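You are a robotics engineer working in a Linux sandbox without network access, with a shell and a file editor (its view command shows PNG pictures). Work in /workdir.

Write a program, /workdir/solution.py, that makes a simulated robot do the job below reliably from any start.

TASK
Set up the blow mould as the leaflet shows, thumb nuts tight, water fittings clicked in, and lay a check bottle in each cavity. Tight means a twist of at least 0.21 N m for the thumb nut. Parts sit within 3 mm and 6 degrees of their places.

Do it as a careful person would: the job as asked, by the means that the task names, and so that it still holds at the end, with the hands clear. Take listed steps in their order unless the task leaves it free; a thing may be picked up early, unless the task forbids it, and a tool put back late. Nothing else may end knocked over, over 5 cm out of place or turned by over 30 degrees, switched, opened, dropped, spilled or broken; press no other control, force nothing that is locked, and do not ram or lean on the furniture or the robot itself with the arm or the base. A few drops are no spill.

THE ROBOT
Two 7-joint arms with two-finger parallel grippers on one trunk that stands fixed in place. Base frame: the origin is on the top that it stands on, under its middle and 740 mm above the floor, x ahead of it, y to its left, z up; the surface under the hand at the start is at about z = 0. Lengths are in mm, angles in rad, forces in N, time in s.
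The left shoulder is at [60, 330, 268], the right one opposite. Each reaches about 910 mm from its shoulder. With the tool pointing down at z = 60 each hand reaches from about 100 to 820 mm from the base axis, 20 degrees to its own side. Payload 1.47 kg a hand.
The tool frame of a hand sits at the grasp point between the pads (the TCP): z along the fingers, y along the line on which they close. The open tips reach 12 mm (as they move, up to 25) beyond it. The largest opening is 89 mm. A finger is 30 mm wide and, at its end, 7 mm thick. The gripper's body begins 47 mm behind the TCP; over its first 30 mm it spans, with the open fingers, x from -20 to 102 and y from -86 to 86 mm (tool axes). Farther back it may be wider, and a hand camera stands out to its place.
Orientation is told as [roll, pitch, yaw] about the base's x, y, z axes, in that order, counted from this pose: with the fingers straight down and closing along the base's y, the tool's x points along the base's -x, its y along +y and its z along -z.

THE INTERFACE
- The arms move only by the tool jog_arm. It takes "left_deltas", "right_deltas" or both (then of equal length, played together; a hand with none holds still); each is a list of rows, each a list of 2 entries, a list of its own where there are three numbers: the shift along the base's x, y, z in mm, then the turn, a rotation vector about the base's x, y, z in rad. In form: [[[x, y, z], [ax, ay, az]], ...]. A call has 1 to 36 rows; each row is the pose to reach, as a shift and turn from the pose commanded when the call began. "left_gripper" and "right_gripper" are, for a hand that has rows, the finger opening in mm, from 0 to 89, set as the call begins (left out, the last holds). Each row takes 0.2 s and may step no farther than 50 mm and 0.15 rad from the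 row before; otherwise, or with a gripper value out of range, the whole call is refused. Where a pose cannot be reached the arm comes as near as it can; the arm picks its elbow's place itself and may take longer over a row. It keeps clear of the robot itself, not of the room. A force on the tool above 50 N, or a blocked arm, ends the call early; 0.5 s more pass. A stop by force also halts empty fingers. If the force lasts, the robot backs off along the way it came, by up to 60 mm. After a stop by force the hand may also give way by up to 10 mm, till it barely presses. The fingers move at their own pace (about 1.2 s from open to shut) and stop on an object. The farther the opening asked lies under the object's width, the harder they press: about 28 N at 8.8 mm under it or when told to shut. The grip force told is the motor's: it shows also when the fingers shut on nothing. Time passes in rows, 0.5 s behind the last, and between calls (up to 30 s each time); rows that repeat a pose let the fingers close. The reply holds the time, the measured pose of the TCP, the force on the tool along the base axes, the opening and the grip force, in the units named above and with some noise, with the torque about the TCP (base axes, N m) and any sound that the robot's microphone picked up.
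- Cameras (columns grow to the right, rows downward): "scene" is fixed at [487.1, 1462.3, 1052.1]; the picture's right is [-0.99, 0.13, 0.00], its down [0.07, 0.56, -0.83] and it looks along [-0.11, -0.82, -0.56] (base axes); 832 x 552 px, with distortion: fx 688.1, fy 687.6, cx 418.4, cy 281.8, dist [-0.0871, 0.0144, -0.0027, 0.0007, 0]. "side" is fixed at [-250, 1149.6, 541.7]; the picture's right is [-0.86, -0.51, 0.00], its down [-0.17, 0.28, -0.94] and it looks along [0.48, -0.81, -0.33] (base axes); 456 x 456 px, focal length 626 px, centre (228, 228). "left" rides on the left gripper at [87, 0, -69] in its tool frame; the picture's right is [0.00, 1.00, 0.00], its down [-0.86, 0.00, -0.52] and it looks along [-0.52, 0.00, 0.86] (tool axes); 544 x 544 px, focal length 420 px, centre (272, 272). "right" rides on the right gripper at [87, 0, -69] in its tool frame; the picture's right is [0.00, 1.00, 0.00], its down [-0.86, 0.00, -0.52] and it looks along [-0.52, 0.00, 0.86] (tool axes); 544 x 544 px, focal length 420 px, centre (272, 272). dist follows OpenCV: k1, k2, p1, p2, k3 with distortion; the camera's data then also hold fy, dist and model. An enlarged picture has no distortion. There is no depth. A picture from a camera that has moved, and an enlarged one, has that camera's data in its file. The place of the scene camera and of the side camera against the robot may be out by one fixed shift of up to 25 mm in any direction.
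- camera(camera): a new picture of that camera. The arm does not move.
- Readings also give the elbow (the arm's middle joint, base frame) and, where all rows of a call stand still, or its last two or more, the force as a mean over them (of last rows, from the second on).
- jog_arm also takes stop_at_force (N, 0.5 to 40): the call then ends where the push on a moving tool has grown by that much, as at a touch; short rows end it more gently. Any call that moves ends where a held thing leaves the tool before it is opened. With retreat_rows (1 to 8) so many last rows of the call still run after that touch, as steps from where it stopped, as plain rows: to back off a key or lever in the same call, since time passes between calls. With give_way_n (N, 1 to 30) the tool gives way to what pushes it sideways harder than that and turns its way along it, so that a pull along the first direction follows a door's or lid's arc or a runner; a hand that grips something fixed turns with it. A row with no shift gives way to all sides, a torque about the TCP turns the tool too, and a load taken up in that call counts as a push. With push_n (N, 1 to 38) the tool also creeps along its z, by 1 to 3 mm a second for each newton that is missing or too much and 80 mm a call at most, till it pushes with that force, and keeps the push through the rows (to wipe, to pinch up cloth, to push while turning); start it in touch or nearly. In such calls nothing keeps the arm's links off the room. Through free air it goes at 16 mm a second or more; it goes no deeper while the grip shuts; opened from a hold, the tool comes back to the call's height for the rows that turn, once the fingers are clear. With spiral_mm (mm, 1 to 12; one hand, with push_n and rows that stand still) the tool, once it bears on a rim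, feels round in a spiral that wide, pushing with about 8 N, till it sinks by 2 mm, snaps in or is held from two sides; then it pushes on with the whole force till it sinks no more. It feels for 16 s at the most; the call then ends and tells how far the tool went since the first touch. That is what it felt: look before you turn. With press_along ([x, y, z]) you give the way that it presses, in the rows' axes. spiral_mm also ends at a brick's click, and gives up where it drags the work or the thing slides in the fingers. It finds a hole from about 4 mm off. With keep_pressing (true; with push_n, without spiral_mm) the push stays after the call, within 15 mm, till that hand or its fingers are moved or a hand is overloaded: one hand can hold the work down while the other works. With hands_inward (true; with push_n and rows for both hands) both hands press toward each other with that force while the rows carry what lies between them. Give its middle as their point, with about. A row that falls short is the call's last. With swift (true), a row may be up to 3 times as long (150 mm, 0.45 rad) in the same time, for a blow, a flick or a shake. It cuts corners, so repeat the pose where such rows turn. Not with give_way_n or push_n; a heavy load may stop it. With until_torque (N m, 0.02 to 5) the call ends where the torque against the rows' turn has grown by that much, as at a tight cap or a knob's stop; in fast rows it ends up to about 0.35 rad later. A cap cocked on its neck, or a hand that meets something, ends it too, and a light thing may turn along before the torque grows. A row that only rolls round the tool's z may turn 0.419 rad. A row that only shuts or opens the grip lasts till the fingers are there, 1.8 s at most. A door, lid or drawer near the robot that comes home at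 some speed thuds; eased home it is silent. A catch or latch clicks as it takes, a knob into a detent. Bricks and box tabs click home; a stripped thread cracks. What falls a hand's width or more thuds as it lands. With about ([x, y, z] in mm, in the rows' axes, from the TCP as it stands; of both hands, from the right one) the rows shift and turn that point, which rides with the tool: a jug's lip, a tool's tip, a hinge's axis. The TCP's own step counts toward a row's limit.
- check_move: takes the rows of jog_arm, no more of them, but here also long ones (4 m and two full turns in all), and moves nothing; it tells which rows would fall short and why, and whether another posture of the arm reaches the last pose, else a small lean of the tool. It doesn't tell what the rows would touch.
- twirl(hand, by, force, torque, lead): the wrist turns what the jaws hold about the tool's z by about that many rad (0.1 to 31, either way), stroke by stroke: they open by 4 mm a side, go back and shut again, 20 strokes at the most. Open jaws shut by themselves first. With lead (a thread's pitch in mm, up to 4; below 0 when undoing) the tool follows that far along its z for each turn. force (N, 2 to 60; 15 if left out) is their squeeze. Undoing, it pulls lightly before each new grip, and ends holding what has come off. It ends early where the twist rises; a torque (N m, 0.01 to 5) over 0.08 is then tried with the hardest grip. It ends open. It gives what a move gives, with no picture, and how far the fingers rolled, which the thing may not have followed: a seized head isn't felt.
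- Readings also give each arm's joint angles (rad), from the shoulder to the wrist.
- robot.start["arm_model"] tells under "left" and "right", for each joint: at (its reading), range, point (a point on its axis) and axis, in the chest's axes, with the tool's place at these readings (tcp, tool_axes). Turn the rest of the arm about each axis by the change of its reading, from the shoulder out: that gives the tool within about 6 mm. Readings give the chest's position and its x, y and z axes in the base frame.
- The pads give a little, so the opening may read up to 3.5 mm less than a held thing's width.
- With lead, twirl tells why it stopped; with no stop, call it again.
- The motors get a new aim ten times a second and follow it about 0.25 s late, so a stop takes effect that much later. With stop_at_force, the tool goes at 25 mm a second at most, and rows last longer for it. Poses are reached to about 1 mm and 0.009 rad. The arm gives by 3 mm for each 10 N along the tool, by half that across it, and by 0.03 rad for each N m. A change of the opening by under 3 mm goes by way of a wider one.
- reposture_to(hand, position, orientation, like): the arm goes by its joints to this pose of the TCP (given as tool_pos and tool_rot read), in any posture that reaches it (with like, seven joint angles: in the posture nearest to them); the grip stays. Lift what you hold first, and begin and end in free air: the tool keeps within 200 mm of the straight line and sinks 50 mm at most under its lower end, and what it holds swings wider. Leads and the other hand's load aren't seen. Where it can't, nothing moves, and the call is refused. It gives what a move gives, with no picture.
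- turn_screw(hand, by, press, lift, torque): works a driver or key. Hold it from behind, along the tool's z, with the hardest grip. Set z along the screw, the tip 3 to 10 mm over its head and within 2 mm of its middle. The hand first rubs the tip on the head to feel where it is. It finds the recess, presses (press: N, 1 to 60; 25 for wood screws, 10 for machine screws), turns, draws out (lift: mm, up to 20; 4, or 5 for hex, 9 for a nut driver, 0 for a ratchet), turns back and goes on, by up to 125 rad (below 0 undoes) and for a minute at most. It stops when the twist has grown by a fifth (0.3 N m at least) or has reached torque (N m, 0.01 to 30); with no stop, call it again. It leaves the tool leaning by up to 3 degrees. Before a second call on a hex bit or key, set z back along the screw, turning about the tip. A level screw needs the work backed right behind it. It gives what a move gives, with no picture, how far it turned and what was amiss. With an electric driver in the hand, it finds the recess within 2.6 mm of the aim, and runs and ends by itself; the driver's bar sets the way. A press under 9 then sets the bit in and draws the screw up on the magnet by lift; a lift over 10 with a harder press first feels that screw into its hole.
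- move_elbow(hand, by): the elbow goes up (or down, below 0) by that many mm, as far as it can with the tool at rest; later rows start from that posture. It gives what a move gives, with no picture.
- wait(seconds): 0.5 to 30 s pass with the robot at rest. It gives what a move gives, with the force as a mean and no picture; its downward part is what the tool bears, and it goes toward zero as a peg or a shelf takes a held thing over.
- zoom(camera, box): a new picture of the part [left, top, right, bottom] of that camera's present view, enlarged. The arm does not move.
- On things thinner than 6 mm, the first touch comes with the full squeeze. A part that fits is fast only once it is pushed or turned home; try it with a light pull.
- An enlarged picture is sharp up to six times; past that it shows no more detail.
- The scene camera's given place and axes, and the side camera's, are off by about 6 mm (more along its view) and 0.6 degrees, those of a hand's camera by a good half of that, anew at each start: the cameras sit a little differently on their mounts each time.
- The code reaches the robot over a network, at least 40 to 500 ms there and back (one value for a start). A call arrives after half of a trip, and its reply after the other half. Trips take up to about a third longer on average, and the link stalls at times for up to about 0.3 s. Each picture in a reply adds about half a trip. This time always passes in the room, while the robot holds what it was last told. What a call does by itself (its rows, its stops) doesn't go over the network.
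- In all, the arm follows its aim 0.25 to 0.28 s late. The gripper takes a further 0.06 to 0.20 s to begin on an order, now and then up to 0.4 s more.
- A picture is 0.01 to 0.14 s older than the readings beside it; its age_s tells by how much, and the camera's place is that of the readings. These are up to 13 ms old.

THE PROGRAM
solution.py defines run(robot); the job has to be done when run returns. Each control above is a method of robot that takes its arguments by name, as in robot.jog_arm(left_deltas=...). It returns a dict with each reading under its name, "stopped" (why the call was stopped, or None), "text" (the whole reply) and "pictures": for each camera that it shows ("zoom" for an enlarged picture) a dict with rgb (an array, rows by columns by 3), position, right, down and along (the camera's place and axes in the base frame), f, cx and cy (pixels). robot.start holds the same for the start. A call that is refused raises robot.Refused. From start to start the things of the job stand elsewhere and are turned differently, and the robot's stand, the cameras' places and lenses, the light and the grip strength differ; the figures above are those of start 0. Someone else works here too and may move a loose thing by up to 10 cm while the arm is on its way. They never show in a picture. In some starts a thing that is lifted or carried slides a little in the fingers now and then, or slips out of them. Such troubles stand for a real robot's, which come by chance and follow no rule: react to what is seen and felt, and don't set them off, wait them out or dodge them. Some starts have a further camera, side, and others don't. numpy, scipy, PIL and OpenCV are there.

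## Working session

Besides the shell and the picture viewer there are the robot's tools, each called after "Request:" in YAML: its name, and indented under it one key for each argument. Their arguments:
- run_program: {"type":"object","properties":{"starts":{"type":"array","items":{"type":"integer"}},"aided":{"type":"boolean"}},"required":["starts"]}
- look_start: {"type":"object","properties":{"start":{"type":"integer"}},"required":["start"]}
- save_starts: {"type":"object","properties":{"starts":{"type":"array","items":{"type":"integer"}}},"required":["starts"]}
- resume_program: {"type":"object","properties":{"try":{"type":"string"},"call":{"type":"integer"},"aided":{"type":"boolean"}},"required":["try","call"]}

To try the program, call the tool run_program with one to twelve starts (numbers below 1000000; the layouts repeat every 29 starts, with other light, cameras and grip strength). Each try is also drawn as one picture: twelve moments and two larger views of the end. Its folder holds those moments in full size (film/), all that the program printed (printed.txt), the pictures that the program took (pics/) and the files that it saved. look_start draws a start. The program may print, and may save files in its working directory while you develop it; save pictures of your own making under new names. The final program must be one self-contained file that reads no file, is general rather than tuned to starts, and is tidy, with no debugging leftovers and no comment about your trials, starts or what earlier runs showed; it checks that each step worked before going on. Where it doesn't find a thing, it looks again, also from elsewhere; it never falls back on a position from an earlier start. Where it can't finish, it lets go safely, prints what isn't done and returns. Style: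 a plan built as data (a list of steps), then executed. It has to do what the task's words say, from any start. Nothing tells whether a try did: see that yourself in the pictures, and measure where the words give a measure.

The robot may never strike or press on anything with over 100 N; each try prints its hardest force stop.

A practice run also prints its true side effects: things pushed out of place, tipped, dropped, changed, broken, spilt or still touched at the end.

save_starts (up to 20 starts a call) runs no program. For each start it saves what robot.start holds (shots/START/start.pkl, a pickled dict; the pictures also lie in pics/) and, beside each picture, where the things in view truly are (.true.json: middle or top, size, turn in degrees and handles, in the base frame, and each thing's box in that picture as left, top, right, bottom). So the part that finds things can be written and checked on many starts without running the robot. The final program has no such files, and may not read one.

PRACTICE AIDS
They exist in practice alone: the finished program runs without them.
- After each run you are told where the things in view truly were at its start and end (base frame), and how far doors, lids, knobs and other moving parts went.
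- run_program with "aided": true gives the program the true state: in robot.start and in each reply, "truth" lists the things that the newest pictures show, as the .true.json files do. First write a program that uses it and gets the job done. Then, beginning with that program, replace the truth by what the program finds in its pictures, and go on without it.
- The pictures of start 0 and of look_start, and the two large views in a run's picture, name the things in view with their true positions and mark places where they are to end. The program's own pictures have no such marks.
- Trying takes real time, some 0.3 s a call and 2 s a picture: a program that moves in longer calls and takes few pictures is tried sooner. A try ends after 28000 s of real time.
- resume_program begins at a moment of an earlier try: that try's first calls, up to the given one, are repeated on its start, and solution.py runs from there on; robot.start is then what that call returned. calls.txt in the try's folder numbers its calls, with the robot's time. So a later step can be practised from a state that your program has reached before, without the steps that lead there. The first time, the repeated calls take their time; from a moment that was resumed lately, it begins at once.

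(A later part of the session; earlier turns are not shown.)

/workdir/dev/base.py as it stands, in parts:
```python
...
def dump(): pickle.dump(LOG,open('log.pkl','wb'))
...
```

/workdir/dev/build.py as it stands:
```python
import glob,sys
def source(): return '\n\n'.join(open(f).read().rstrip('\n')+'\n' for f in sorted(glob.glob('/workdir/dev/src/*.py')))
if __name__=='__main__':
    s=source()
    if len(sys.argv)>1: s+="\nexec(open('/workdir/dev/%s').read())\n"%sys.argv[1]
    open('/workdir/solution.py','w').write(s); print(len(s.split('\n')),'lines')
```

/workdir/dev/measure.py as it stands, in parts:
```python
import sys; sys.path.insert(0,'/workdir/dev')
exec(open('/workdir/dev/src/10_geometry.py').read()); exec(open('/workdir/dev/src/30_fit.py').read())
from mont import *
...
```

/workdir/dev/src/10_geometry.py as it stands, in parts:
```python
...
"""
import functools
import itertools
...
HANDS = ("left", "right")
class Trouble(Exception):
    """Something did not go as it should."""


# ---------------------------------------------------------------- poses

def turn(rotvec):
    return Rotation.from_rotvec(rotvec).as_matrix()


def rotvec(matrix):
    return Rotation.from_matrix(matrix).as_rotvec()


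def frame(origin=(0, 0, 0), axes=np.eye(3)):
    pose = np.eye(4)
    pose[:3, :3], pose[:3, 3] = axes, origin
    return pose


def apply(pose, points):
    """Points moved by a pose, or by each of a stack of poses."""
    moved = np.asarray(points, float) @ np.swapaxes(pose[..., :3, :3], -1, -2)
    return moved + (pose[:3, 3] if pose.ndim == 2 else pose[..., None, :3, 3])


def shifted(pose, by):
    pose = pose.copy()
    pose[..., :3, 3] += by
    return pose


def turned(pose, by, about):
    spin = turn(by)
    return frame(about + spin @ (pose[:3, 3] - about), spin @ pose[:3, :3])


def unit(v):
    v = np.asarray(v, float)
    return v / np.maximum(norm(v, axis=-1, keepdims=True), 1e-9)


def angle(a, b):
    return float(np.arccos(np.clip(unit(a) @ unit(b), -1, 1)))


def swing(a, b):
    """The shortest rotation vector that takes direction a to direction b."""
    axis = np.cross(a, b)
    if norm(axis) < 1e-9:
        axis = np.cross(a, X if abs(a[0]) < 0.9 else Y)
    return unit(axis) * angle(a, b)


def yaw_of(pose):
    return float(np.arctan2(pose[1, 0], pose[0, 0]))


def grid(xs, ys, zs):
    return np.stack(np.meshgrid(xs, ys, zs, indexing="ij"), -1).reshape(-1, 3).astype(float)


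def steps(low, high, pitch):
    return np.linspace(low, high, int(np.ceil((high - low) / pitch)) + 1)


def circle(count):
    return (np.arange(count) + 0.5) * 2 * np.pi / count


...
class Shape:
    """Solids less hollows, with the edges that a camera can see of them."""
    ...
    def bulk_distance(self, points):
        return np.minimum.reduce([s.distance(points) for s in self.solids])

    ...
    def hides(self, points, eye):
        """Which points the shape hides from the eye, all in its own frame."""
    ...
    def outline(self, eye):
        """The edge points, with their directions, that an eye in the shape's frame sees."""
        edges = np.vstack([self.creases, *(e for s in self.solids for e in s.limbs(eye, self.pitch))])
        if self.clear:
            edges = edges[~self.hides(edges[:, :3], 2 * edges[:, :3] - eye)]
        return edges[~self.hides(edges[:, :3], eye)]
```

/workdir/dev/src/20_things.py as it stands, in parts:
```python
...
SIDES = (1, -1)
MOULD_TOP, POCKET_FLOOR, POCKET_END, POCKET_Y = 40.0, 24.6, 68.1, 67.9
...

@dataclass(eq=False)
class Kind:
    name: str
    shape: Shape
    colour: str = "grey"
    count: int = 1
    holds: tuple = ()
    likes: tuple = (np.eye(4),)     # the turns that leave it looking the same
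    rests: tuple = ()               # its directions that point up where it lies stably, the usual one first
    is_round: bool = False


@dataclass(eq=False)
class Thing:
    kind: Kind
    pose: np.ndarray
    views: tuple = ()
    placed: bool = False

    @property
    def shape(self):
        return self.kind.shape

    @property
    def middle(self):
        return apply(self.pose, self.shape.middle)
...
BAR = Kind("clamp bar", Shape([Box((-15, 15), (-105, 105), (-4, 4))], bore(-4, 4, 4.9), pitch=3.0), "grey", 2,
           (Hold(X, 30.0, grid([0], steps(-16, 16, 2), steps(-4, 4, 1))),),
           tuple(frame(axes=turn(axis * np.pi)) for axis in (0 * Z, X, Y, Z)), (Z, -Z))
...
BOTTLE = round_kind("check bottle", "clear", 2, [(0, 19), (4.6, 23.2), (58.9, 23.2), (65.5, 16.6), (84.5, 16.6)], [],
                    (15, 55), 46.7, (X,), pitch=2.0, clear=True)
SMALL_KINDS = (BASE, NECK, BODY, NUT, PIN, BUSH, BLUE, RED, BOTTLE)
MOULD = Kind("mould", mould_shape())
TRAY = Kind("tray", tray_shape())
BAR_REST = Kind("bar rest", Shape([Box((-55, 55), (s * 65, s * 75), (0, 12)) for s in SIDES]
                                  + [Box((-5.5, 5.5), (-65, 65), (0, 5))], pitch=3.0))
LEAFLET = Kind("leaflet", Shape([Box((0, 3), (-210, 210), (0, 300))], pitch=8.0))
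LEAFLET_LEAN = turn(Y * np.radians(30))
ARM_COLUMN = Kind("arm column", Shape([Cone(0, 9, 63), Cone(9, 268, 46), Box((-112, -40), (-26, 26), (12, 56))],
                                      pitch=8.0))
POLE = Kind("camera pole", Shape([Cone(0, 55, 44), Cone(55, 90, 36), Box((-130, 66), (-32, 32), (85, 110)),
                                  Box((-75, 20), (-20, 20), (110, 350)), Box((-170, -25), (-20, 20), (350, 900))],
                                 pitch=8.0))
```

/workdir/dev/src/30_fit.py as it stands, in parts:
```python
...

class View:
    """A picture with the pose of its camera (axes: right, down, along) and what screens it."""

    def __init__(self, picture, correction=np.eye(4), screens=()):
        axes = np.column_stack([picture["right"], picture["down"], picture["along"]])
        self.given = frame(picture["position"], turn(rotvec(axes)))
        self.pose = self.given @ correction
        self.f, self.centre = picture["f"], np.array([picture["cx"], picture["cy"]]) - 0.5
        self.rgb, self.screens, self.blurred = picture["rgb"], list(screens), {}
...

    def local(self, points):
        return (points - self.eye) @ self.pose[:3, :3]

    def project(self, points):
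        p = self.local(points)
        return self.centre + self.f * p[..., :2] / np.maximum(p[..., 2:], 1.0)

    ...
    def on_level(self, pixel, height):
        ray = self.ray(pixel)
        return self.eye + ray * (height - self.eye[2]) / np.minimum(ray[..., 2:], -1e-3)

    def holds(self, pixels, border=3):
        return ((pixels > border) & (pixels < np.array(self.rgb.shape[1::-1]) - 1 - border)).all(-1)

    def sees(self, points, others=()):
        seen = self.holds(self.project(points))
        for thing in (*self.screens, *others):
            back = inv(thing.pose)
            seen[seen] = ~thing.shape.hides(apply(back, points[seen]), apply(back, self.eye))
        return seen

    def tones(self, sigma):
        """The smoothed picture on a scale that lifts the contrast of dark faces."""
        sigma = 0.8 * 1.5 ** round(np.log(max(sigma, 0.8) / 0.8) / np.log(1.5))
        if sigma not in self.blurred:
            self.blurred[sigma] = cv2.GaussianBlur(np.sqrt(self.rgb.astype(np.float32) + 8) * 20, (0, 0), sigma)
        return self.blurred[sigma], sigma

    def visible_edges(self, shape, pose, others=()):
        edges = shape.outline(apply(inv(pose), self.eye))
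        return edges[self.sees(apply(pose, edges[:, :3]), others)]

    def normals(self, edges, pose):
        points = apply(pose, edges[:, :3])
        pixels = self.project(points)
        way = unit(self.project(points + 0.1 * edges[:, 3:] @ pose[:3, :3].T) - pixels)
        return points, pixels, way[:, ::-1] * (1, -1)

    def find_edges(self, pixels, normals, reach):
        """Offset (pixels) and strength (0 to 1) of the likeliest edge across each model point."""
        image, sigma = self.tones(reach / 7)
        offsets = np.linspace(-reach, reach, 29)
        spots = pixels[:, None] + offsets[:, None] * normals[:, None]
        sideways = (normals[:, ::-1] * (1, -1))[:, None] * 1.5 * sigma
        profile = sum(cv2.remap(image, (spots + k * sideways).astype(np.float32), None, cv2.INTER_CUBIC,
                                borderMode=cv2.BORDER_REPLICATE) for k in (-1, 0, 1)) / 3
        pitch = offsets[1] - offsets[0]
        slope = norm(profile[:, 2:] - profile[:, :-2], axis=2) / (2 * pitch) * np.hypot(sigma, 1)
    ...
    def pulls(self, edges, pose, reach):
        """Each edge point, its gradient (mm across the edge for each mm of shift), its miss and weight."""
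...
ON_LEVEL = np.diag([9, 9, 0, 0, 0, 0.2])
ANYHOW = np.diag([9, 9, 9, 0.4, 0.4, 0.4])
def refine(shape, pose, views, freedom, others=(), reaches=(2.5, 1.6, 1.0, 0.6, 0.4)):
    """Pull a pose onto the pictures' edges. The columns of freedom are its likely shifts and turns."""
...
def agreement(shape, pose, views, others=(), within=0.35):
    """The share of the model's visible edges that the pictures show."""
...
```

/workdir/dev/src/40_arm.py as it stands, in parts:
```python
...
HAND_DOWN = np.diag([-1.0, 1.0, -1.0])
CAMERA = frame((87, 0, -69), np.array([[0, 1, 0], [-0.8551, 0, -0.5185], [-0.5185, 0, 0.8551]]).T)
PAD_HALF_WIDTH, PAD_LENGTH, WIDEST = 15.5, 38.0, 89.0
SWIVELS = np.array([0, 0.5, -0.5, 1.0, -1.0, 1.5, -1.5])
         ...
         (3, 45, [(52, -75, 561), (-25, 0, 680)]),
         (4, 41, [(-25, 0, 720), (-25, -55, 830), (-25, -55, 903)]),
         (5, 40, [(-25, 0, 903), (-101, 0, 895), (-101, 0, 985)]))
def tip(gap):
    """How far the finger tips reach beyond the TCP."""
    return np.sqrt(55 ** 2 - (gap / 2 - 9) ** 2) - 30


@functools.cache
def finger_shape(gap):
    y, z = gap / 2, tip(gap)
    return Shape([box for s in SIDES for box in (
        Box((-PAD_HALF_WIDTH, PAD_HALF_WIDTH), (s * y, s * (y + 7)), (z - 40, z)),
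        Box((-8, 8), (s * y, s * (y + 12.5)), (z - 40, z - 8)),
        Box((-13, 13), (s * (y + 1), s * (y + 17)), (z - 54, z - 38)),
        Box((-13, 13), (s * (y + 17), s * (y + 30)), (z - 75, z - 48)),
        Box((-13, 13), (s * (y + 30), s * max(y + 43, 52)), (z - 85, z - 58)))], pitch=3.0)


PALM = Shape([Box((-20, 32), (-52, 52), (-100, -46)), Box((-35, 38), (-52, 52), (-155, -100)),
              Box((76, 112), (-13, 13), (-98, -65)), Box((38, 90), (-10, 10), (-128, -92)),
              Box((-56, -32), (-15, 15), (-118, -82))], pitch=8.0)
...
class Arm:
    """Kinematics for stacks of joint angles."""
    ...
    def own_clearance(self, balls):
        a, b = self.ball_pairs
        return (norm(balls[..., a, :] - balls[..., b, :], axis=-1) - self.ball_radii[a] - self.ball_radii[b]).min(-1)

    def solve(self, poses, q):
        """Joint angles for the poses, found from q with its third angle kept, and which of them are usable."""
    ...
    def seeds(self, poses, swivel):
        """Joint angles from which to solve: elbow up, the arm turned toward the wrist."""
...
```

View /workdir/v/a.png

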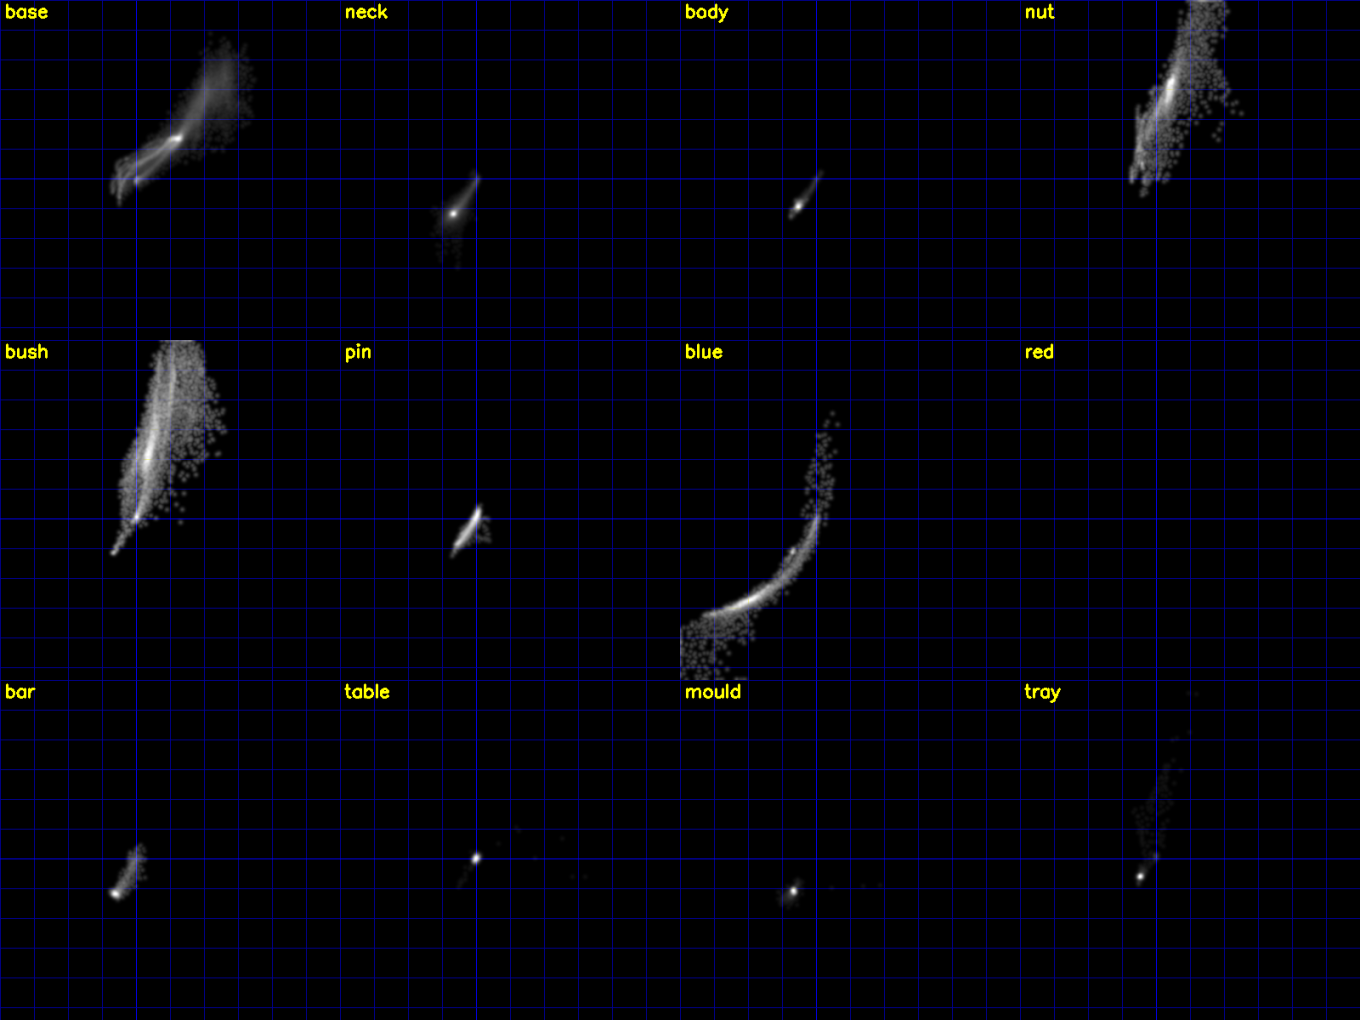

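```bash
cd /workdir; python - <<'E'
s=open('dev/src/30_fit.py').read()
a=s.index('class View:'); b=s.index('    def local(self, points):')
s=s[:a]+'''@dataclass
class Camera:
    """What is learnt of a hand camera: how it sits on its mount, and the bench's tint in its pictures."""
    correction: np.ndarray
    tint: np.ndarray = None


class View:
    """A picture with the pose of its camera (axes: right, down, along) and what of the robot screens it."""

    def __init__(self, picture, camera, screens=(), balls=()):
        axes = np.column_stack([picture["right"], picture["down"], picture["along"]])
        self.given, self.camera = frame(picture["position"], turn(rotvec(axes))), camera
        self.f, self.centre = picture["f"], np.array([picture["cx"], picture["cy"]]) - 0.5
        self.rgb, self.screens, self.balls, self.blurred = picture["rgb"], screens, balls, {}

    @property
    def pose(self):
        return self.given @ self.camera.correction

    @property
    def eye(self):
        return self.pose[:3, 3]

'''+s[b:]
s=s.replace('''    def sees(self, points, others=()):
        seen = self.holds(self.project(points))
        for thing in (*self.screens, *others):
            back = inv(thing.pose)
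            seen[seen] = ~thing.shape.hides(apply(back, points[seen]), apply(back, self.eye))
        return seen
''','''    def sees(self, points, others=()):
        return self.holds(self.project(points)) & in_sight(points, self.eye, (*self.screens, *others))

    def silhouette(self, things, margin=0.0):
        """The pixels that the things cover, grown by a margin in mm."""
        mask = np.zeros(self.rgb.shape[:2], np.uint8)
        for thing in things:
            for solid in thing.shape.solids:
                corners = apply(thing.pose, solid.corners)
                if self.local(corners)[:, 2].max() > 1:
                    hull = cv2.convexHull(self.project(corners).clip(-9000, 9000).round().astype(np.int32))
                    cv2.fillConvexPoly(mask, hull, 1)
                    cv2.polylines(mask, [hull], True, 1, int(min(1 + 2 * margin * self.scale(corners.mean(0)), 60)))
        return mask > 0

    @functools.cached_property
    def chroma(self):
        logs = np.log(cv2.GaussianBlur(self.rgb.astype(np.float32), (0, 0), 0.8) + 6)
        return logs[..., [0, 2]] - logs[..., 1:2]

    @functools.cached_property
    def colours(self):
        """A mask for each colour, judged against the bench."""
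        redder, bluer = np.moveaxis(self.chroma - self.camera.tint, -1, 0)
        cooler = 0.85 * bluer - 0.53 * redder
        red = (redder > 0.3) & (redder > -1.9 * bluer)
        orange = (cooler < -0.27) & (redder > -0.45 * bluer) & ~red
        masks = dict(red=red, orange=orange, brass=(bluer < -0.22) & (redder < -0.45 * bluer),
                     blue=(cooler > 0.55) & (redder < -0.3), grey=(cooler > 0.09) & (cooler < 0.55) & ~red)
        masks["bench"] = np.hypot(redder, bluer) < 0.09
        masks["clear"] = masks["grey"] | masks["bench"]
        return masks
''')
s=s.replace('''@dataclass
class Camera:''','''def in_sight(points, eyes, things):
    """Which points none of the things hides from the eye, or from each point's own eye."""
    seen = np.ones(len(points), bool)
    for thing in things:
        back = inv(thing.pose)
        seen &= ~thing.shape.hides(apply(back, points), apply(back, eyes))
    return seen


@dataclass
class Camera:''')
open('dev/src/30_fit.py','w').write(s)
s=open('dev/src/20_things.py').read()
s=s.replace('''    is_round: bool = False
''','''    is_round: bool = False
    berth: float = 0.0              # the room to leave around it
''')
s=s.replace('''                                      pitch=8.0))
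POLE''','''                                      pitch=8.0), berth=14)
POLE''')
s=s.replace('''                                 pitch=8.0))
''','''                                 pitch=8.0), berth=4)
''')
s=s.replace("pitch=8.0))\nLEAFLET_LEAN","pitch=8.0), berth=4)\nLEAFLET_LEAN")
open('dev/src/20_things.py','w').write(s)
s=open('dev/src/40_arm.py').read()
s=s.replace('''def finger_shape(gap):
    y, z = gap / 2, tip(gap)
    return Shape([box''','''def fingers(gap):
    y, z = gap / 2, tip(gap)
    return Kind("fingers", Shape([box''').replace("(z - 85, z - 58)))], pitch=3.0)","(z - 85, z - 58)))], pitch=3.0))")
s=s.replace("(4, 41, [(-25, 0, 720), (-25, -55, 830), (-25, -55, 903)]),","(4, 45, [(-25, 0, 720), (-25, -45, 830), (-25, -55, 903), (-25, 25, 903)]),")
open('dev/src/40_arm.py','w').write(s)
E
cat > dev/src/50_rig.py <<'E'
# ---------------------------------------------------------------- the room and the robot in it

WALL = 770.0
CRUISE = 75.0       # on its way the hand stays above this height, and so above any loose part


class Room:
    """The bench and the things on it, as far as they are known."""

    def __init__(self, arms):
        self.things = [Thing(ARM_COLUMN, frame(arm.base)) for arm in arms] + [Thing(POLE, frame())]

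    def all_of(self, *kinds):
        return [thing for thing in self.things if thing.kind in kinds]

    def besides(self, *some):
        return [thing for thing in self.things if thing not in some]

    def distance(self, points, ignore=(), reach=20.0):
        """How far each point is from the nearest thing, up to reach."""
        flat = points.reshape(-1, 3)
        x, y, z = flat.T.copy()
        d = np.minimum(np.minimum(z, WALL - x), reach)
        for thing in self.besides(*ignore):
            corners, margin = apply(thing.pose, thing.shape.corners), reach + thing.kind.berth
            low, high = corners.min(0) - margin, corners.max(0) + margin
            near = np.flatnonzero((z < high[2]) & (y > low[1]) & (y < high[1]) & (x > low[0]) & (x < high[0]))
            if len(near):
                to_thing = thing.shape.bulk_distance(apply(inv(thing.pose), flat[near]))
                d[near] = np.minimum(d[near], to_thing - thing.kind.berth)
        return d.reshape(points.shape[:-1])

    def touch(self, thing):
        """The gap between a thing and the rest, below zero where they overlap."""
        skin = apply(thing.pose, thing.shape.skin)
        near = [other for other in self.besides(thing)
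                if norm(other.middle - thing.middle) < other.shape.radius + thing.shape.radius + 10]
        return min([skin[:, 2].min()] + [o.shape.distance(apply(inv(o.pose), skin)).min() for o in near])


class Rig:
    """The robot. One hand works at a time while the other is parked."""

    def __init__(self, robot):
        self.robot, self.reading = robot, robot.start
        self.arms = {hand: Arm(robot.start, hand) for hand in HANDS}
        self.cameras = {hand: Camera(np.eye(4)) for hand in HANDS}
        self.aims = {hand: self.tool(hand) for hand in HANDS}
        self.room = Room(self.arms.values())
        self.parking = {}
        for hand, side in zip(HANDS, SIDES):
            self.parking[hand] = self.arms[hand].mirror * (side * 1.4, -0.2, 0, 1.8, 0, 1.5, 0)
        self.parked, self.hand = set(), HANDS[0]
        self.held, self.grasp, self.held_gap = None, None, 0.0

    # ---- readings

    def tool(self, hand=None):
        hand = hand or self.hand
        axes = Rotation.from_euler("xyz", self.reading[f"{hand}_tool_rot"]).as_matrix() @ HAND_DOWN
        return frame(self.reading[f"{hand}_tool_pos"], axes)

    def joints(self, hand=None):
        return np.array(self.reading[f"{hand or self.hand}_joint angles"])

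    @property
    def gap(self):
        return self.reading[f"{self.hand}_finger_gap"]

    @property
    def force(self):
        return np.array(self.reading[f"{self.hand}_contact_force"])

    @property
    def aim(self):
        return self.aims[self.hand]

    # ---- single calls

    def command(self, name, aim, **arguments):
        """Make a call that should leave the working hand at aim."""
        try:
            self.reading = getattr(self.robot, name)(**arguments)
        except self.robot.Refused as refusal:
            raise Trouble(f"{name} was refused: {refusal}") from refusal
        fell_short = self.reading["stopped"] or "out of reach" in self.reading["text"]
        self.aims[self.hand] = self.tool() if fell_short or aim is None else aim
        if self.held:
            self.held.pose = self.tool() @ inv(self.grasp)
            if self.gap < self.held_gap - 4:
                thing, self.held = self.held, None
                raise Lost(thing, "slipped out of the fingers")
        return self.reading

    def rows(self, pose, pace):
        shift, spin = pose[:3, 3] - self.aim[:3, 3], rotvec(pose[:3, :3] @ self.aim[:3, :3].T)
        count = int(np.clip(np.ceil(max(norm(shift) / pace, norm(spin) / 0.12)), 1, 36))
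        return {f"{self.hand}_deltas": [[(shift * k / count).tolist(), (spin * k / count).tolist()]
                                        for k in range(1, count + 1)]}

    def glide(self, pose, pace=25.0, **options):
        """Move in a straight line by pace mm a row. Tells whether the move ran to its end."""
        reply = self.command("jog_arm", pose, **self.rows(pose, pace), **options)
        return not reply["stopped"] and "out of reach" not in reply["text"]

    def can_glide(self, pose):
        return "fall short" not in self.robot.check_move(**self.rows(pose, 25.0))["text"]

    def stand(self, rows, aim=None, **options):
        """Rows that stand still."""
        return self.command("jog_arm", aim, **{f"{self.hand}_deltas": [[[0, 0, 0], [0, 0, 0]]] * rows}, **options)

    def jaws(self, gap):
        self.stand(1, self.aim, **{f"{self.hand}_gripper": float(np.clip(gap, 0, WIDEST))})

    def view(self, point=None, half=None):
        """A picture from the working hand, enlarged to half mm around a point if one is given."""
        camera = self.cameras[self.hand]
        if point is None:
            picture = self.robot.camera(camera=self.hand)["pictures"][self.hand]
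        else:
            p = apply(inv(self.tool() @ CAMERA @ camera.correction), point)
            size = int(np.clip(2 * FOCAL * half / p[2], PIXELS / 6, PIXELS))
            corner = np.clip(PIXELS / 2 + FOCAL * p[:2] / p[2] - size / 2, 0, PIXELS - size).astype(int)
            picture = self.robot.zoom(camera=self.hand, box=[*corner.tolist(), *(corner + size).tolist()])
            picture = picture["pictures"]["zoom"]
        balls = [ball for hand, arm in self.arms.items()
                 for ball, joint in zip(zip(arm.balls(self.joints(hand)), arm.ball_radii), arm.ball_joints)
                 if joint < 4 or hand != self.hand]
        return View(picture, camera, [Thing(fingers(round(self.gap)), self.tool())], balls)

    # ---- clearances

    def arm_clearance(self, hand, q):
        """The room that the links have, for a stack of postures, with the other arm parked."""
        arm, other = self.arms[hand], HANDS[hand == "left"]
        balls, outer = arm.balls(q), (arm.ball_joints >= 3) & (arm.ball_joints <= 5)
        to_room = self.room.distance(balls[:, outer], reach=75) - arm.ball_radii[outer]
        parked = self.arms[other].balls(self.parking[other])
        to_other = norm(balls[:, :, None] - parked, axis=-1) - arm.ball_radii[:, None] - arm.ball_radii
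        return np.minimum.reduce([arm.own_clearance(balls), to_room.min(1) - 5, to_other.min((1, 2)) - 15])

    def hand_clearance(self, poses, gap, ignore=()):
        """The room that the hand has, for a stack of poses."""
        to_fingers = self.room.distance(apply(poses, fingers(round(gap)).shape.skin), ignore)
        to_palm = self.room.distance(apply(poses, PALM.skin), ignore) - 3
        return np.minimum(to_fingers.min(1), to_palm.min(1))

    def postures(self, hand, *stations):
        """For each run through the stations (stacks of poses): the posture at the first, and a cost of the run."""
        arm, count = self.arms[hand], len(stations[0])
        best, costs = np.zeros((count, 7)), np.full(count, np.inf)
        for swivel in SWIVELS:
            wanted = np.flatnonzero(costs > abs(swivel))
            q, first = arm.seeds(stations[0][wanted], swivel), None
            cost = np.full(len(wanted), abs(swivel))
            for poses in stations:
                last, (q, usable) = q, arm.solve(poses[wanted], q)
                usable &= first is None or abs(q - last).max(1) < 1.0
                room = np.full(len(q), -np.inf)
                room[usable] = self.arm_clearance(hand, q[usable])
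                to_stop = np.minimum(q - arm.limits[:, 0], arm.limits[:, 1] - q).min(1)
                cost += np.where(room < 2, np.inf, np.maximum(0, 1 - room / 25))
                cost += 2 * np.maximum(0, 0.3 - to_stop) + np.maximum(0, 1.0 - q[:, 3])
                first = q if first is None else first
            better = cost < costs[wanted]
            best[wanted[better]], costs[wanted[better]] = first[better], cost[better]
        return best, costs

    # ---- travelling

    def load(self):
        """Points of the working hand and of what it holds, in the tool's frame."""
        points = [fingers(round(self.gap)).shape.skin[::3], PALM.skin]
        if self.held:
            points.append(apply(inv(self.grasp), self.held.shape.skin))
        return np.vstack(points)

    def leeway(self, q):
        points = apply(self.arms[self.hand].pose(q), self.load())
        to_room = self.room.distance(points, [self.held], 25).min(1)
        return np.minimum.reduce([to_room, points[..., 2].min(1) - CRUISE + 15, self.arm_clearance(self.hand, q) + 5])

    def route(self, goal):
        """Postures from here to the goal, as low as will do, between which the joints may move evenly."""
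        arm, ends = self.arms[self.hand], np.array([self.joints(), goal])
        needed = min(15, self.leeway(ends).min() - 2)
        middle = np.where(np.isin(np.arange(7), (0, 6)), ends.mean(0), abs(self.parking[self.hand]) * (0, -1, 0, 1, 0, 1, 0))
        for detour, lift in itertools.product(([], [middle]), (0, 25, 60, 110, 180, 260)):
            raised, usable = arm.solve(shifted(arm.pose(ends), Z * lift), ends)
            raised = np.where(usable[:, None] & (abs(raised - ends) < 1.5).all(1, keepdims=True), raised, ends)
            way = [ends[0], raised[0], *detour, raised[1], ends[1]]
            legs = [(a, b) for a, b in zip(way, way[1:]) if abs(a - b).max() > 0.005] or [ends]
            if all(self.leeway(np.linspace(a, b, 2 + int(abs(a - b).max() / 0.06))).min() > needed for a, b in legs):
                return [q for a, b in legs for q in np.linspace(a, b, 2 + int(abs(a - b)[:6].max() / 1.1))[1:]]
        raise Trouble("the arm finds no clear way")

    def travel(self, hand, goal, pose=None):
        """Bring a hand to a posture, after parking the other. With pose, the tool ends exactly there."""
        other = HANDS[hand == "left"]
        if other not in self.parked:
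            self.hand = other
            self.follow(self.route(self.parking[other]))
            self.parked.add(other)
        self.hand = hand
        self.parked.discard(hand)
        self.follow(self.route(goal), pose)

    def follow(self, route, last_pose=None):
        for q in route:
            pose = last_pose if q is route[-1] and last_pose is not None else self.arms[self.hand].pose(q)
            angles = Rotation.from_matrix(pose[:3, :3] @ HAND_DOWN).as_euler("xyz")
            reply = self.command("reposture_to", pose, hand=self.hand, position=pose[:3, 3].tolist(),
                                 orientation=angles.tolist(), like=q.tolist())
            if reply["stopped"]:
                raise Trouble(f"the arm was stopped on its way: {reply['stopped']}")
E
python - <<'E'
s=open('/workdir/dev/src/10_geometry.py').read()
s=s.replace('''    """Something did not go as it should."""
''','''    """Something did not go as it should."""


class Lost(Trouble):
    """A thing is no longer where it was taken to be."""

    def __init__(self, thing, how):
        super().__init__(f"the {thing.kind.name} {how}")
        self.thing = thing
''')
s=s.replace('''def circle(count):''','''def sphere(count):
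    """Evenly spread directions."""
    k = np.arange(count)
    z, t = 1 - (2 * k + 1) / count, k * np.pi * (3 - np.sqrt(5))
    return np.column_stack([np.sqrt(1 - z ** 2) * np.cos(t), np.sqrt(1 - z ** 2) * np.sin(t), z])


def circle(count):''')
open('/workdir/dev/src/10_geometry.py','w').write(s)
s=open('/workdir/dev/src/40_arm.py').read()
s=s.replace("PAD_HALF_WIDTH, PAD_LENGTH","FOCAL, PIXELS = 420.0, 544\nPAD_HALF_WIDTH, PAD_LENGTH")
open('/workdir/dev/src/40_arm.py','w').write(s)
E
cat > dev/src/35_search.py <<'E'
# ---------------------------------------------------------------- searching pictures

SIGHTS = sphere(200)
BEARINGS = 8


def bench_tint(views):
    """The chroma of the bench, which is the warmest of the large surfaces."""
    chroma = np.vstack([view.chroma[::4, ::4].reshape(-1, 2) for view in views])
    warmth = chroma[:, 0] - chroma[:, 1]
    low, high = np.percentile(warmth, (80, 93))
    guess = np.median(chroma[(warmth >= low) & (warmth <= high)], axis=0)
    return np.median(chroma[norm(chroma - guess, axis=1) < 0.07], axis=0)


def robot_mask(view):
    """The pixels that show the robot's arms and fingers."""
    mask = view.silhouette(view.screens, 3).astype(np.uint8)
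    for centre, radius in view.balls:
        rim = centre + (radius + 18) * SIGHTS
        rim = rim[view.local(rim)[:, 2] > 20]
        if len(rim):
            cv2.fillConvexPoly(mask, cv2.convexHull(view.project(rim).round().astype(np.int32)), 1)
    return mask > 0


class Overview:
    """Several pictures of the bench, read as maps."""
    PITCH = 3.0

    def __init__(self, views):
        self.views = views
        self.xs, self.ys = np.arange(-150, 850, self.PITCH), np.arange(-1050, 1050, self.PITCH)
        self.clear = [~robot_mask(view) for view in views]

    def share(self, colour, height):
        """How much each spot at that height looks of that colour, from -1 to 1; 0 where it is not seen."""
        spots = grid(self.xs, self.ys, [height]).reshape(len(self.xs), -1, 3)
        votes, seen = 0, 0
        for view, clear in zip(self.views, self.clear):
            layers = np.dstack([clear * (2.0 * view.colours[colour] - 1), clear]).astype(np.float32)
            layers = cv2.remap(layers, view.project(spots).astype(np.float32), None, cv2.INTER_LINEAR)
            votes, seen = votes + layers[..., 0], seen + layers[..., 1]
        return votes / np.maximum(seen, 1)

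    def bench(self):
        """The lowest and the highest x and y at which the bench is seen."""
        mask = cv2.morphologyEx((self.share("bench", 0) > 0.3).astype(np.uint8), cv2.MORPH_OPEN, np.ones((5, 5)))
        rows, columns = np.nonzero(mask)
        return np.percentile(np.column_stack([self.xs[rows], self.ys[columns]]), (0.05, 99.95), axis=0)

    def oblongs(self, length, width, height, yaws, taken=()):
        """The level poses, best first, at which a grey oblong lies apart from the things already taken."""
        grey = self.share("grey", height)
        spots = grid(self.xs, self.ys, [0]).reshape(*grey.shape, 3)
        for thing in taken:
            local = apply(inv(thing.pose), spots)[..., :2]
            grey[((local > thing.shape.low[:2] - 5) & (local < thing.shape.high[:2] + 5)).all(-1)] = -0.5
        half = int(np.hypot(length, width) / 2 / self.PITCH) + 5
        offsets = grid(*[np.arange(-half, half + 1) * self.PITCH] * 2, [0]).reshape(2 * half + 1, -1, 3)
        scores = []
        for yaw in yaws:
            outside = (abs(offsets @ turn(Z * yaw))[..., :2] - (length / 2, width / 2)).max(-1)
            inner, rim = outside < 0, (outside > 0) & (outside < 10)
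            scores.append(cv2.filter2D(grey, -1, inner / inner.sum() - rim / rim.sum(), borderType=cv2.BORDER_CONSTANT))
        best, best_yaw = np.max(scores, 0), np.argmax(scores, 0)
        for _ in range(5):
            peak = np.unravel_index(best.argmax(), best.shape)
            yield frame(spots[peak], turn(Z * yaws[best_yaw[peak]]))
            best[norm(spots - spots[peak], axis=-1) < min(length, width)] = -2


def unexplained(view, room, bench):
    """For each colour, the pixels on the bench that the known things do not account for."""
    plain = [t for t in room.things if t.kind in (MOULD, TRAY, BAR, BAR_REST)]
    known_edges = np.zeros(view.rgb.shape[:2], np.uint8)
    width = max(2, round(3 * view.scale(view.eye * (1, 1, 0))))
    for thing in plain:
        for pixel in view.project(apply(thing.pose, view.visible_edges(thing.shape, thing.pose)[:, :3])):
            cv2.circle(known_edges, pixel.round().astype(int).tolist(), width, 1, -1)
    ground = view.on_level(np.indices(known_edges.shape)[::-1].transpose(1, 2, 0), 0)[..., :2]
    free = ((ground > bench[0] + 6) & (ground < bench[1] - 6)).all(-1) & ~robot_mask(view)
    free &= ~view.silhouette(room.besides(*plain), 4)
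    on_plain, off_edges = view.silhouette(plain, 3), known_edges == 0
    tones = view.tones(1)[0]
    sharp = np.hypot(*(norm(cv2.Sobel(tones, -1, *way), axis=-1) for way in ((1, 0), (0, 1)))) > 8 * 9
    masks = {colour: view.colours[colour] & off_edges for colour in ("blue", "red", "orange", "brass")}
    masks["grey"] = (view.colours["grey"] & ~on_plain) | (sharp & off_edges)
    return {colour: mask & free for colour, mask in masks.items()}


def blobs(view, mask):
    """The area in square mm and the middle pixel of each patch of a mask."""
    scale = view.scale(view.eye * (1, 1, 0))
    joined = cv2.morphologyEx(mask.astype(np.uint8), cv2.MORPH_CLOSE, np.ones((1 + 2 * round(2 * scale),) * 2))
    joined = cv2.morphologyEx(joined, cv2.MORPH_OPEN, np.ones((3, 3)))
    _, _, stats, middles = cv2.connectedComponentsWithStats(joined)
    return [(area / scale ** 2, middle) for area, middle in zip(stats[1:, cv2.CC_STAT_AREA], middles[1:])]


@functools.cache
def template(shape, sight):
    """Some of the edge points, about the shape's middle, that are seen from one direction."""
    edges = shape.outline(shape.middle + 330 * SIGHTS[sight])
    return edges[np.linspace(0, len(edges) - 1, 130).astype(int)] - (*shape.middle, 0, 0, 0)


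def clues(view, colour, centre, pitch, half):
    """Maps around a point, pitch mm to a pixel: edges for each bearing, then the colour."""
    step = view.scale(centre) * pitch
    warp = np.column_stack([np.eye(2) * step, view.project(centre) - half * step])

    def patch(image):
        return cv2.warpAffine(image, warp, (2 * half + 1,) * 2, flags=cv2.INTER_LINEAR | cv2.WARP_INVERSE_MAP,
                              borderMode=cv2.BORDER_REPLICATE)

    tones = patch(view.tones(0.4 * step)[0])
    across, down = cv2.Sobel(tones, -1, 1, 0, ksize=1), cv2.Sobel(tones, -1, 0, 1, ksize=1)
    energy = (across ** 2 + down ** 2).sum(-1)
    maps = []
    for t in np.arange(BEARINGS) * np.pi / BEARINGS:
        along = ((np.cos(t) * across + np.sin(t) * down) ** 2).sum(-1)
        response = (along / (energy + 1)) ** 4 * energy / (energy + 14 ** 2)
        maps.append(0.5 * response + 0.5 * cv2.dilate(response, np.ones((3, 3))))
    maps.append(patch(cv2.blur(view.colours[colour].astype(np.float32), (1 + int(step),) * 2)))
    return np.array(maps, np.float32)


def guesses(kind, turns, spots, views, count):
    """The poses, with the kind's middle at one of the spots, whose edges and colour suit the views best."""
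    shape, centre = kind.shape, spots.mean(0)
    pitch = match_pitch(shape)
    totals = []
    for view in views:
        step = view.scale(centre) * pitch
        offsets = np.round((view.project(spots) - view.project(centre)) / step).astype(int)
        span, rim = abs(offsets).max(), int(1.3 * shape.radius / pitch) + 1
        windows = sliding_window_view(clues(view, kind.colour, centre, pitch, span + rim), (2 * span + 1,) * 2, (1, 2))
        flatten = (view.project(centre + np.eye(3)) - view.project(centre)) / step
        sights = (turns.transpose(0, 2, 1) @ unit(view.eye - centre) @ SIGHTS.T).argmax(1)
        totals.append((windows, (offsets[:, 1] + span) * (2 * span + 1) + offsets[:, 0] + span, flatten, sights, rim))
    found = []
    for i, spin in enumerate(turns):
        score = 0
        for windows, where, flatten, sights, rim in totals:
            edges, to_map = template(shape, sights[i]), spin.T @ flatten
            pixels, ways = edges[:, :3] @ to_map, edges[:, 3:] @ to_map
            bearing = np.round(np.arctan2(ways[:, 0], -ways[:, 1]) * BEARINGS / np.pi).astype(int) % BEARINGS
            pixels = np.round(np.vstack([pixels, 0.75 * pixels[::4]])).astype(int).clip(-rim, rim) + rim
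            layer = np.append(bearing, np.full(len(pixels) - len(bearing), BEARINGS))
            score = score + windows[layer, pixels[:, 1], pixels[:, 0]].mean(0).ravel()[where]
        found.append((score.max(), frame(spots[score.argmax()] - spin @ shape.middle, spin)))
    poses = []
    for _, pose in sorted(found, key=lambda item: -item[0]):
        if all(np.greater(mismatch(kind, pose, other), (4 * pitch, 0.4)).any() for other in poses):
            poses.append(pose)
        if len(poses) == count:
            break
    return poses


def match_pitch(shape):
    return max(1.0, shape.radius / 18)


def mismatch(kind, a, b):
    """The distance and the angle between two poses of a kind, leaving out turns that do not show."""
    distance = norm(apply(a, kind.shape.middle) - apply(b, kind.shape.middle))
    if kind.is_round:
        return distance, angle(a[:3, 2], b[:3, 2])
    return distance, min(norm(rotvec((inv(a) @ b @ like)[:3, :3])) for like in kind.likes)


def attitudes(kind, usual):
    """Turns in which a kind may lie: as it usually rests, or any."""
    if usual:
        ups, yaws = kind.rests[:1], circle(1 if kind.is_round and kind.rests[0] @ Z else 36)
    elif kind.is_round:
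        return turn([swing(Z, axis) for axis in sphere(400)])
    else:
        ups, yaws = [*np.eye(3), *-np.eye(3), *sphere(140)], circle(30)
    return np.array([turn(Z * yaw) @ turn(swing(up, Z)) for up in ups for yaw in yaws])


def merit(thing, views, room):
    """How well a thing explains the views, from about 0 to 1."""
    others = room.besides(thing)
    edges = agreement(thing.shape, thing.pose, views, others)
    inside, spill = [], []
    for view in views:
        colour, body = view.colours[thing.kind.colour], view.silhouette([thing])
        free = ~view.silhouette([*others, *view.screens], 1)
        rim = view.silhouette([thing], 6) & ~view.silhouette([thing], 2) & free
        inside.append(colour[body].sum() / (body.sum() + 1))
        spill.append((view.colours["grey"] if thing.kind is BOTTLE else colour)[rim].sum() / (rim.sum() + 500))
    return edges - max(0, 0.35 - np.mean(inside)) - 0.5 * np.mean(spill) - 0.04 * max(0, abs(room.touch(thing)) - 1.5)


def settle(thing, views, room):
    """Set a thing that is nearly level exactly so, on what it rests on."""
    up = thing.pose[:3, :3] @ thing.kind.rests[0]
    if angle(up, Z) < 0.07:
        level = Thing(thing.kind, turned(thing.pose, swing(up, Z), thing.middle))
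        lowest = apply(level.pose, level.shape.skin)[:, 2].min()
        if abs(lowest) < 1.5:
            level.pose = shifted(level.pose, -Z * lowest)
        others = room.besides(thing)
        level.pose = refine(level.shape, level.pose, views, ON_LEVEL, others, (0.8, 0.5, 0.4))
        if agreement(level.shape, level.pose, views, others) > agreement(thing.shape, thing.pose, views, others) - 0.03:
            thing.pose = level.pose


def identify(kinds, point, views, room):
    """The thing of one of the kinds that the views show near a point, if any."""
    best, best_merit = None, 0.42
    for usual in (True, False):
        for kind in kinds:
            pitch = match_pitch(kind.shape)
            around = np.arange(-1, 1, 1.3 * pitch / (14 + 0.5 * kind.shape.radius)) * (14 + 0.5 * kind.shape.radius)
            spots = point + grid(around, around, around)
            clearance = room.distance(spots, reach=kind.shape.radius + 3)
            spots = spots[(spots[:, 2] > 3) & (clearance < kind.shape.radius + 2)]
            if not len(spots):
                continue
            for pose in guesses(kind, attitudes(kind, usual), spots, views, 2 if usual else 6):
                reaches = np.geomspace(2 * pitch, 0.5, 5)
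                thing = Thing(kind, refine(kind.shape, pose, views, ANYHOW, room.things, reaches), tuple(views))
                score = merit(thing, views, room)
                if score > best_merit:
                    best, best_merit = thing, score
        if best_merit > 0.68:
            break
    if best:
        settle(best, views, room)
    return best
E
cat > dev/src/60_look.py <<'E'
# ---------------------------------------------------------------- looking about

def looking_poses(point, distances, leans, yaws):
    """Tool poses whose camera looks at a point, leaning from the vertical by each of the leans."""
    poses = []
    for distance, lean, yaw in itertools.product(distances, leans, yaws):
        camera = frame(axes=turn(Z * yaw) @ turn(Y * (0.545 - lean)) @ HAND_DOWN) @ frame(axes=CAMERA[:3, :3])
        poses.append(shifted(camera, point - distance * camera[:3, 2]) @ inv(CAMERA))
    return np.array(poses)


class Eyes:
    """Finds things with the hand cameras and keeps the room up to date."""

    def __init__(self, rig):
        self.rig, self.room, self.bench, self.mould = rig, rig.room, None, None

    def go_look(self, poses, costs, hands=HANDS):
        """Bring a hand to the best of some looking poses that it can reach."""
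        rig, options = self.rig, []
        clear = (rig.hand_clearance(poses, WIDEST) > 14) & (apply(poses, PALM.skin)[..., 2].min(1) > CRUISE + 60)
        for hand in hands:
            postures, strain = rig.postures(hand, poses)
            way = abs(postures - rig.joints(hand)).max(1)
            total = np.where(clear, costs + 0.5 * strain + 0.08 * way + 0.5 * (hand != rig.hand), np.inf)
            options += [(total[i], hand, postures[i]) for i in np.flatnonzero(np.isfinite(total))]
        for _, hand, posture in sorted(options, key=lambda option: option[0])[:6]:
            with contextlib.suppress(Trouble):
                rig.travel(hand, posture)
                if rig.gap < WIDEST - 3:
                    rig.jaws(WIDEST)
                return
        raise Trouble("no hand gets to a place from which to look")

    def look_at(self, point, half, earlier=(), ignore=(), hands=HANDS, distance=320):
        """A picture of half mm around a point, from a side that the earlier views did not have."""
        poses = looking_poses(point, [distance], (0.25, 0.545, 0.8), circle(12))
        eyes = (poses @ CAMERA)[:, :3, 3]
        marks = point + 8 * sphere(8)
        seen = in_sight(np.tile(marks, (len(eyes), 1)), np.repeat(eyes, len(marks), 0), self.room.besides(*ignore))
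        costs = 4 * (1 - seen.reshape(len(eyes), -1).mean(1)) + 0.6 * abs(np.arccos(unit(eyes - point)[:, 2]) - 0.55)
        for view in earlier:
            costs += 3 * np.maximum(0, 0.8 - np.arccos(np.clip(unit(eyes - point) @ unit(view.eye - point), -1, 1)))
        self.go_look(poses, costs, hands)
        return self.rig.view(point, half)

    def look_down(self, x, y, height=500.0, yaw=0.0):
        """A wide picture of the bench around a spot."""
        leans, yaws = (0, 0.2, 0.4), yaw + np.array([0, 0.3, -0.3, 0.7, -0.7, 1.5, -1.5, np.pi])
        costs = np.add.outer(4 * np.array(leans), 1.5 * abs(yaws - yaw)).ravel()
        self.go_look(looking_poses(np.array([x, y, 0.0]), [height], leans, yaws), costs,
                     [HANDS[y < 0]] if self.mould is None else HANDS)
        return self.rig.view()

    def find_flat(self, overview, kind, size, height, lean=np.eye(4), yaws=steps(-0.2, 0.2, 0.04)):
        """Add the large flat thing that shows in the overview as a grey oblong of that size at that height."""
        for spot in overview.oblongs(*size, height, yaws, self.room.all_of(MOULD, TRAY, BAR)):
            fits = []
            for half_turns in range(2 if kind in (MOULD, TRAY) else 1):
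                pose = refine(kind.shape, spot @ frame(axes=turn(Z * np.pi * half_turns)) @ lean, overview.views,
                              ON_LEVEL, self.room.things, (16, 9, 5, 3))
                fits.append((agreement(kind.shape, pose, overview.views, self.room.things, 2.5), pose))
            score, pose = max(fits, key=lambda fit: fit[0])
            if score > 0.55:
                self.room.things.append(Thing(kind, pose))
                return self.room.things[-1]
        return None

    def calibrate(self):
        """Fit the mould's pose and the mounts of both cameras to pictures of the mould."""
        mould, cameras, views = self.mould, list(self.rig.cameras.values()), []
        for hand, side in zip(HANDS[::-1], SIDES[::-1]):
            point = apply(mould.pose, (0, side * 40, MOULD_TOP + 10))
            for _ in range(3):
                own = [view for view in views if view.camera is self.rig.cameras[hand]]
                views.append(self.look_at(point, 200, own, hands=[hand], distance=270))
        for reach in (7, 5, 3, 2, 1.2, 0.8, 0.8):
            seen = [(view, view.visible_edges(mould.shape, mould.pose)) for view in views]
            for _ in range(2):
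                lhs, rhs = np.diag([0.01, 0.01, 10] + 2 * ([0.01] * 3 + [10] * 3)), np.zeros(15)
                for view, edges in seen:
                    points, gradient, miss, weight = view.pulls(edges, mould.pose, reach)
                    rows, first = np.zeros((len(points), 15)), 3 + 6 * (view.camera is cameras[1])
                    rows[:, :2], rows[:, 2] = gradient[:, :2], np.cross(points - mould.pose[:3, 3], gradient)[:, 2]
                    local = gradient @ view.pose[:3, :3]
                    rows[:, first:first + 6] = -np.hstack([local, np.cross(view.local(points), local)])
                    lhs, rhs = lhs + rows.T @ (rows * weight[:, None]), rhs + rows.T @ (miss * weight)
                step = np.linalg.solve(lhs, rhs)
                mould.pose = shifted(turned(mould.pose, Z * step[2], mould.pose[:3, 3]), (*step[:2], 0))
                for camera, part in zip(cameras, step[3:].reshape(2, 6)):
                    camera.correction = camera.correction @ frame(part[:3], turn(part[3:]))
        if min(agreement(mould.shape, mould.pose, [view]) for view in views) < 0.5:
            raise Trouble("the cameras do not agree on the mould")

    def survey(self):
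        """Find the mould, calibrate the cameras on it, and find everything else."""
        views = [self.look_down(290, y) for y in (-130, 130)]
        for view in views:
            view.camera.tint = bench_tint([view])
        for more in ((), (-380, 380), (0,)):
            views += [self.look_down(330, y) for y in more]
            self.mould = self.find_flat(Overview(views), MOULD, (200, 300), MOULD_TOP)
            if self.mould:
                break
        else:
            raise Trouble("the mould is not to be seen")
        middle = self.mould.pose[1, 3]
        views += [self.look_down(310, middle + y) for y in (500, 250, 0, -250, -500)]
        for camera in self.rig.cameras.values():
            camera.tint = bench_tint([view for view in views if view.camera is camera])
        overview = Overview(views)
        self.bench = overview.bench()
        self.find_flat(overview, LEAFLET, (60, 420), 20, frame((-40, 0, 0), LEAFLET_LEAN))
        self.calibrate()
        tray = self.find_flat(overview, TRAY, (240, 210), 18)
        bars = [self.find_flat(overview, BAR, (30, 210), 20, frame(Z * 16)) for _ in range(BAR.count)]
        if all(bars):
            rest = frame((bars[0].middle + bars[1].middle) * (0.5, 0.5, 0), bars[0].pose[:3, :3])
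            self.room.things.append(Thing(BAR_REST, refine(BAR_REST.shape, rest, views, ON_LEVEL, bars, (5, 3, 2))))
        for y in (-40, 40) if tray else ():
            self.inspect([BOTTLE], apply(tray.pose, (73, y, 42)))
        self.gather(views)

    def missing(self):
        return [kind for kind in (*SMALL_KINDS, BAR) if len(self.room.all_of(kind)) < kind.count]

    def inspect(self, kinds, point):
        """Look at a point from two sides, and add the thing that is there."""
        half, views = 28 + max(kind.shape.radius for kind in kinds), []
        for _ in range(2):
            views.append(self.look_at(point, half, views))
        thing = identify(kinds, point, views, self.room)
        if thing:
            self.room.things.append(thing)
        return thing

    def gather(self, views):
        """Inspect what the views show besides the known things, until no part is missing."""
        masks, duds = [unexplained(view, self.room, self.bench) for view in views], []
        for colour in masks[0]:
            while len(duds) < 12:
                kinds = [kind for kind in self.missing() if kind.colour.replace("clear", "grey") == colour]
                leads = [(area, view, pixel) for view, mask in zip(views, masks)
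                         for area, pixel in blobs(view, mask[colour]) if area > 40]
                leads = [(area, self.aim_point(view, pixel)) for area, view, pixel in leads]
                leads = [lead for lead in leads if all(norm(lead[1] - dud) > 25 for dud in duds)]
                if not kinds or not leads:
                    break
                point = max(leads, key=lambda lead: min(lead[0], 2500))[1]
                thing = None
                with contextlib.suppress(Trouble):
                    thing = self.inspect(kinds, point)
                if thing is None:
                    duds.append(point)
                for view, mask in zip(views, masks) if thing else ():
                    covered = view.silhouette([thing], 4)
                    for layer in mask.values():
                        layer &= ~covered

    def aim_point(self, view, pixel):
        """Where on a pixel's ray a small thing would be, lying on what is there."""
        points = view.on_level(np.tile(pixel, (40, 1)), np.linspace(100, 0, 40)[:, None])
        below = points - Z * 17
        return points[np.argmax(self.room.distance(below, self.room.all_of(ARM_COLUMN, POLE, LEAFLET)) < 0)]
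E
sed -i 's/^import functools/import contextlib\nimport functools/' dev/src/10_geometry.py
cat > dev/x_log.py <<'E'
# dev logging hooks
import pickle,time
np.set_printoptions(precision=2,suppress=True,linewidth=200)
LOG={'views':[],'ident':[]}; T0=time.time()
def _slim(v): return dict(rgb=v.rgb,given=v.given,f=v.f,centre=v.centre,hand=v.hand,tool=v.screens[0].pose,gap=v.gap,balls=v.balls)
_view=Rig.view
def _v(self,*a,**k):
    v=_view(self,*a,**k); v.hand=self.hand; v.gap=self.gap; v.n=len(LOG['views']); d=_slim(v); d['rgb']=cv2.imencode('.png',v.rgb)[1]; LOG['views'].append(d); return v
Rig.view=_v
_identify=identify
def identify(kinds,point,views,room):
    t=time.time(); th=_identify(kinds,point,views,room)
    LOG['ident'].append(dict(kinds=[k.name for k in kinds],point=point,views=[v.n for v in views],room=[(x.kind.name,x.pose) for x in room.things],got=th and (th.kind.name,th.pose)))
    print('  identify#%d'%(len(LOG['ident'])-1),[k.name.split()[-1 if k.name.startswith(('guide','thumb','check','clamp')) else 0] for k in kinds],point.round(),'->',th and '%s %s tilt %.0f merit %.2f'%(th.kind.name,th.middle.round(1),np.degrees(angle(th.pose[:3,:3]@th.kind.rests[0],Z)),merit(th,views,room)),'%.1fs'%(time.time()-t)); return th
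def save(rig):
    LOG['room']=[(x.kind.name,x.pose) for x in rig.room.things]; LOG['cameras']={h:(c.correction,c.tint) for h,c in rig.cameras.items()}; LOG['start']={k:rig.robot.start[k] for k in('arm_model','chest position')}
    pickle.dump(LOG,open('log.pkl','wb'))
E
cat > dev/x_survey.py <<'E'
exec(open('/workdir/dev/x_log.py').read())
def run(robot):
    rig=Rig(robot); eyes=Eyes(rig)
    try: eyes.survey(); LOG['bench']=eyes.bench
    finally: save(rig)
    for h,c in rig.cameras.items(): print(h,c.correction[:3,3],rotvec(c.correction[:3,:3])*1000,c.tint)
    print([(t.kind.name,t.pose[:3,3].round(1).tolist(),round(yaw_of(t.pose),3)) for t in rig.room.all_of(MOULD,TRAY,LEAFLET,BAR,BAR_REST)],eyes.bench.ravel())
    print(' '*600); print('missing',[k.name for k in eyes.missing()],'views',len(LOG['views']),'real %.0f'%(time.time()-T0))
E
python dev/build.py x_survey.py
```

```text
1279 lines
```

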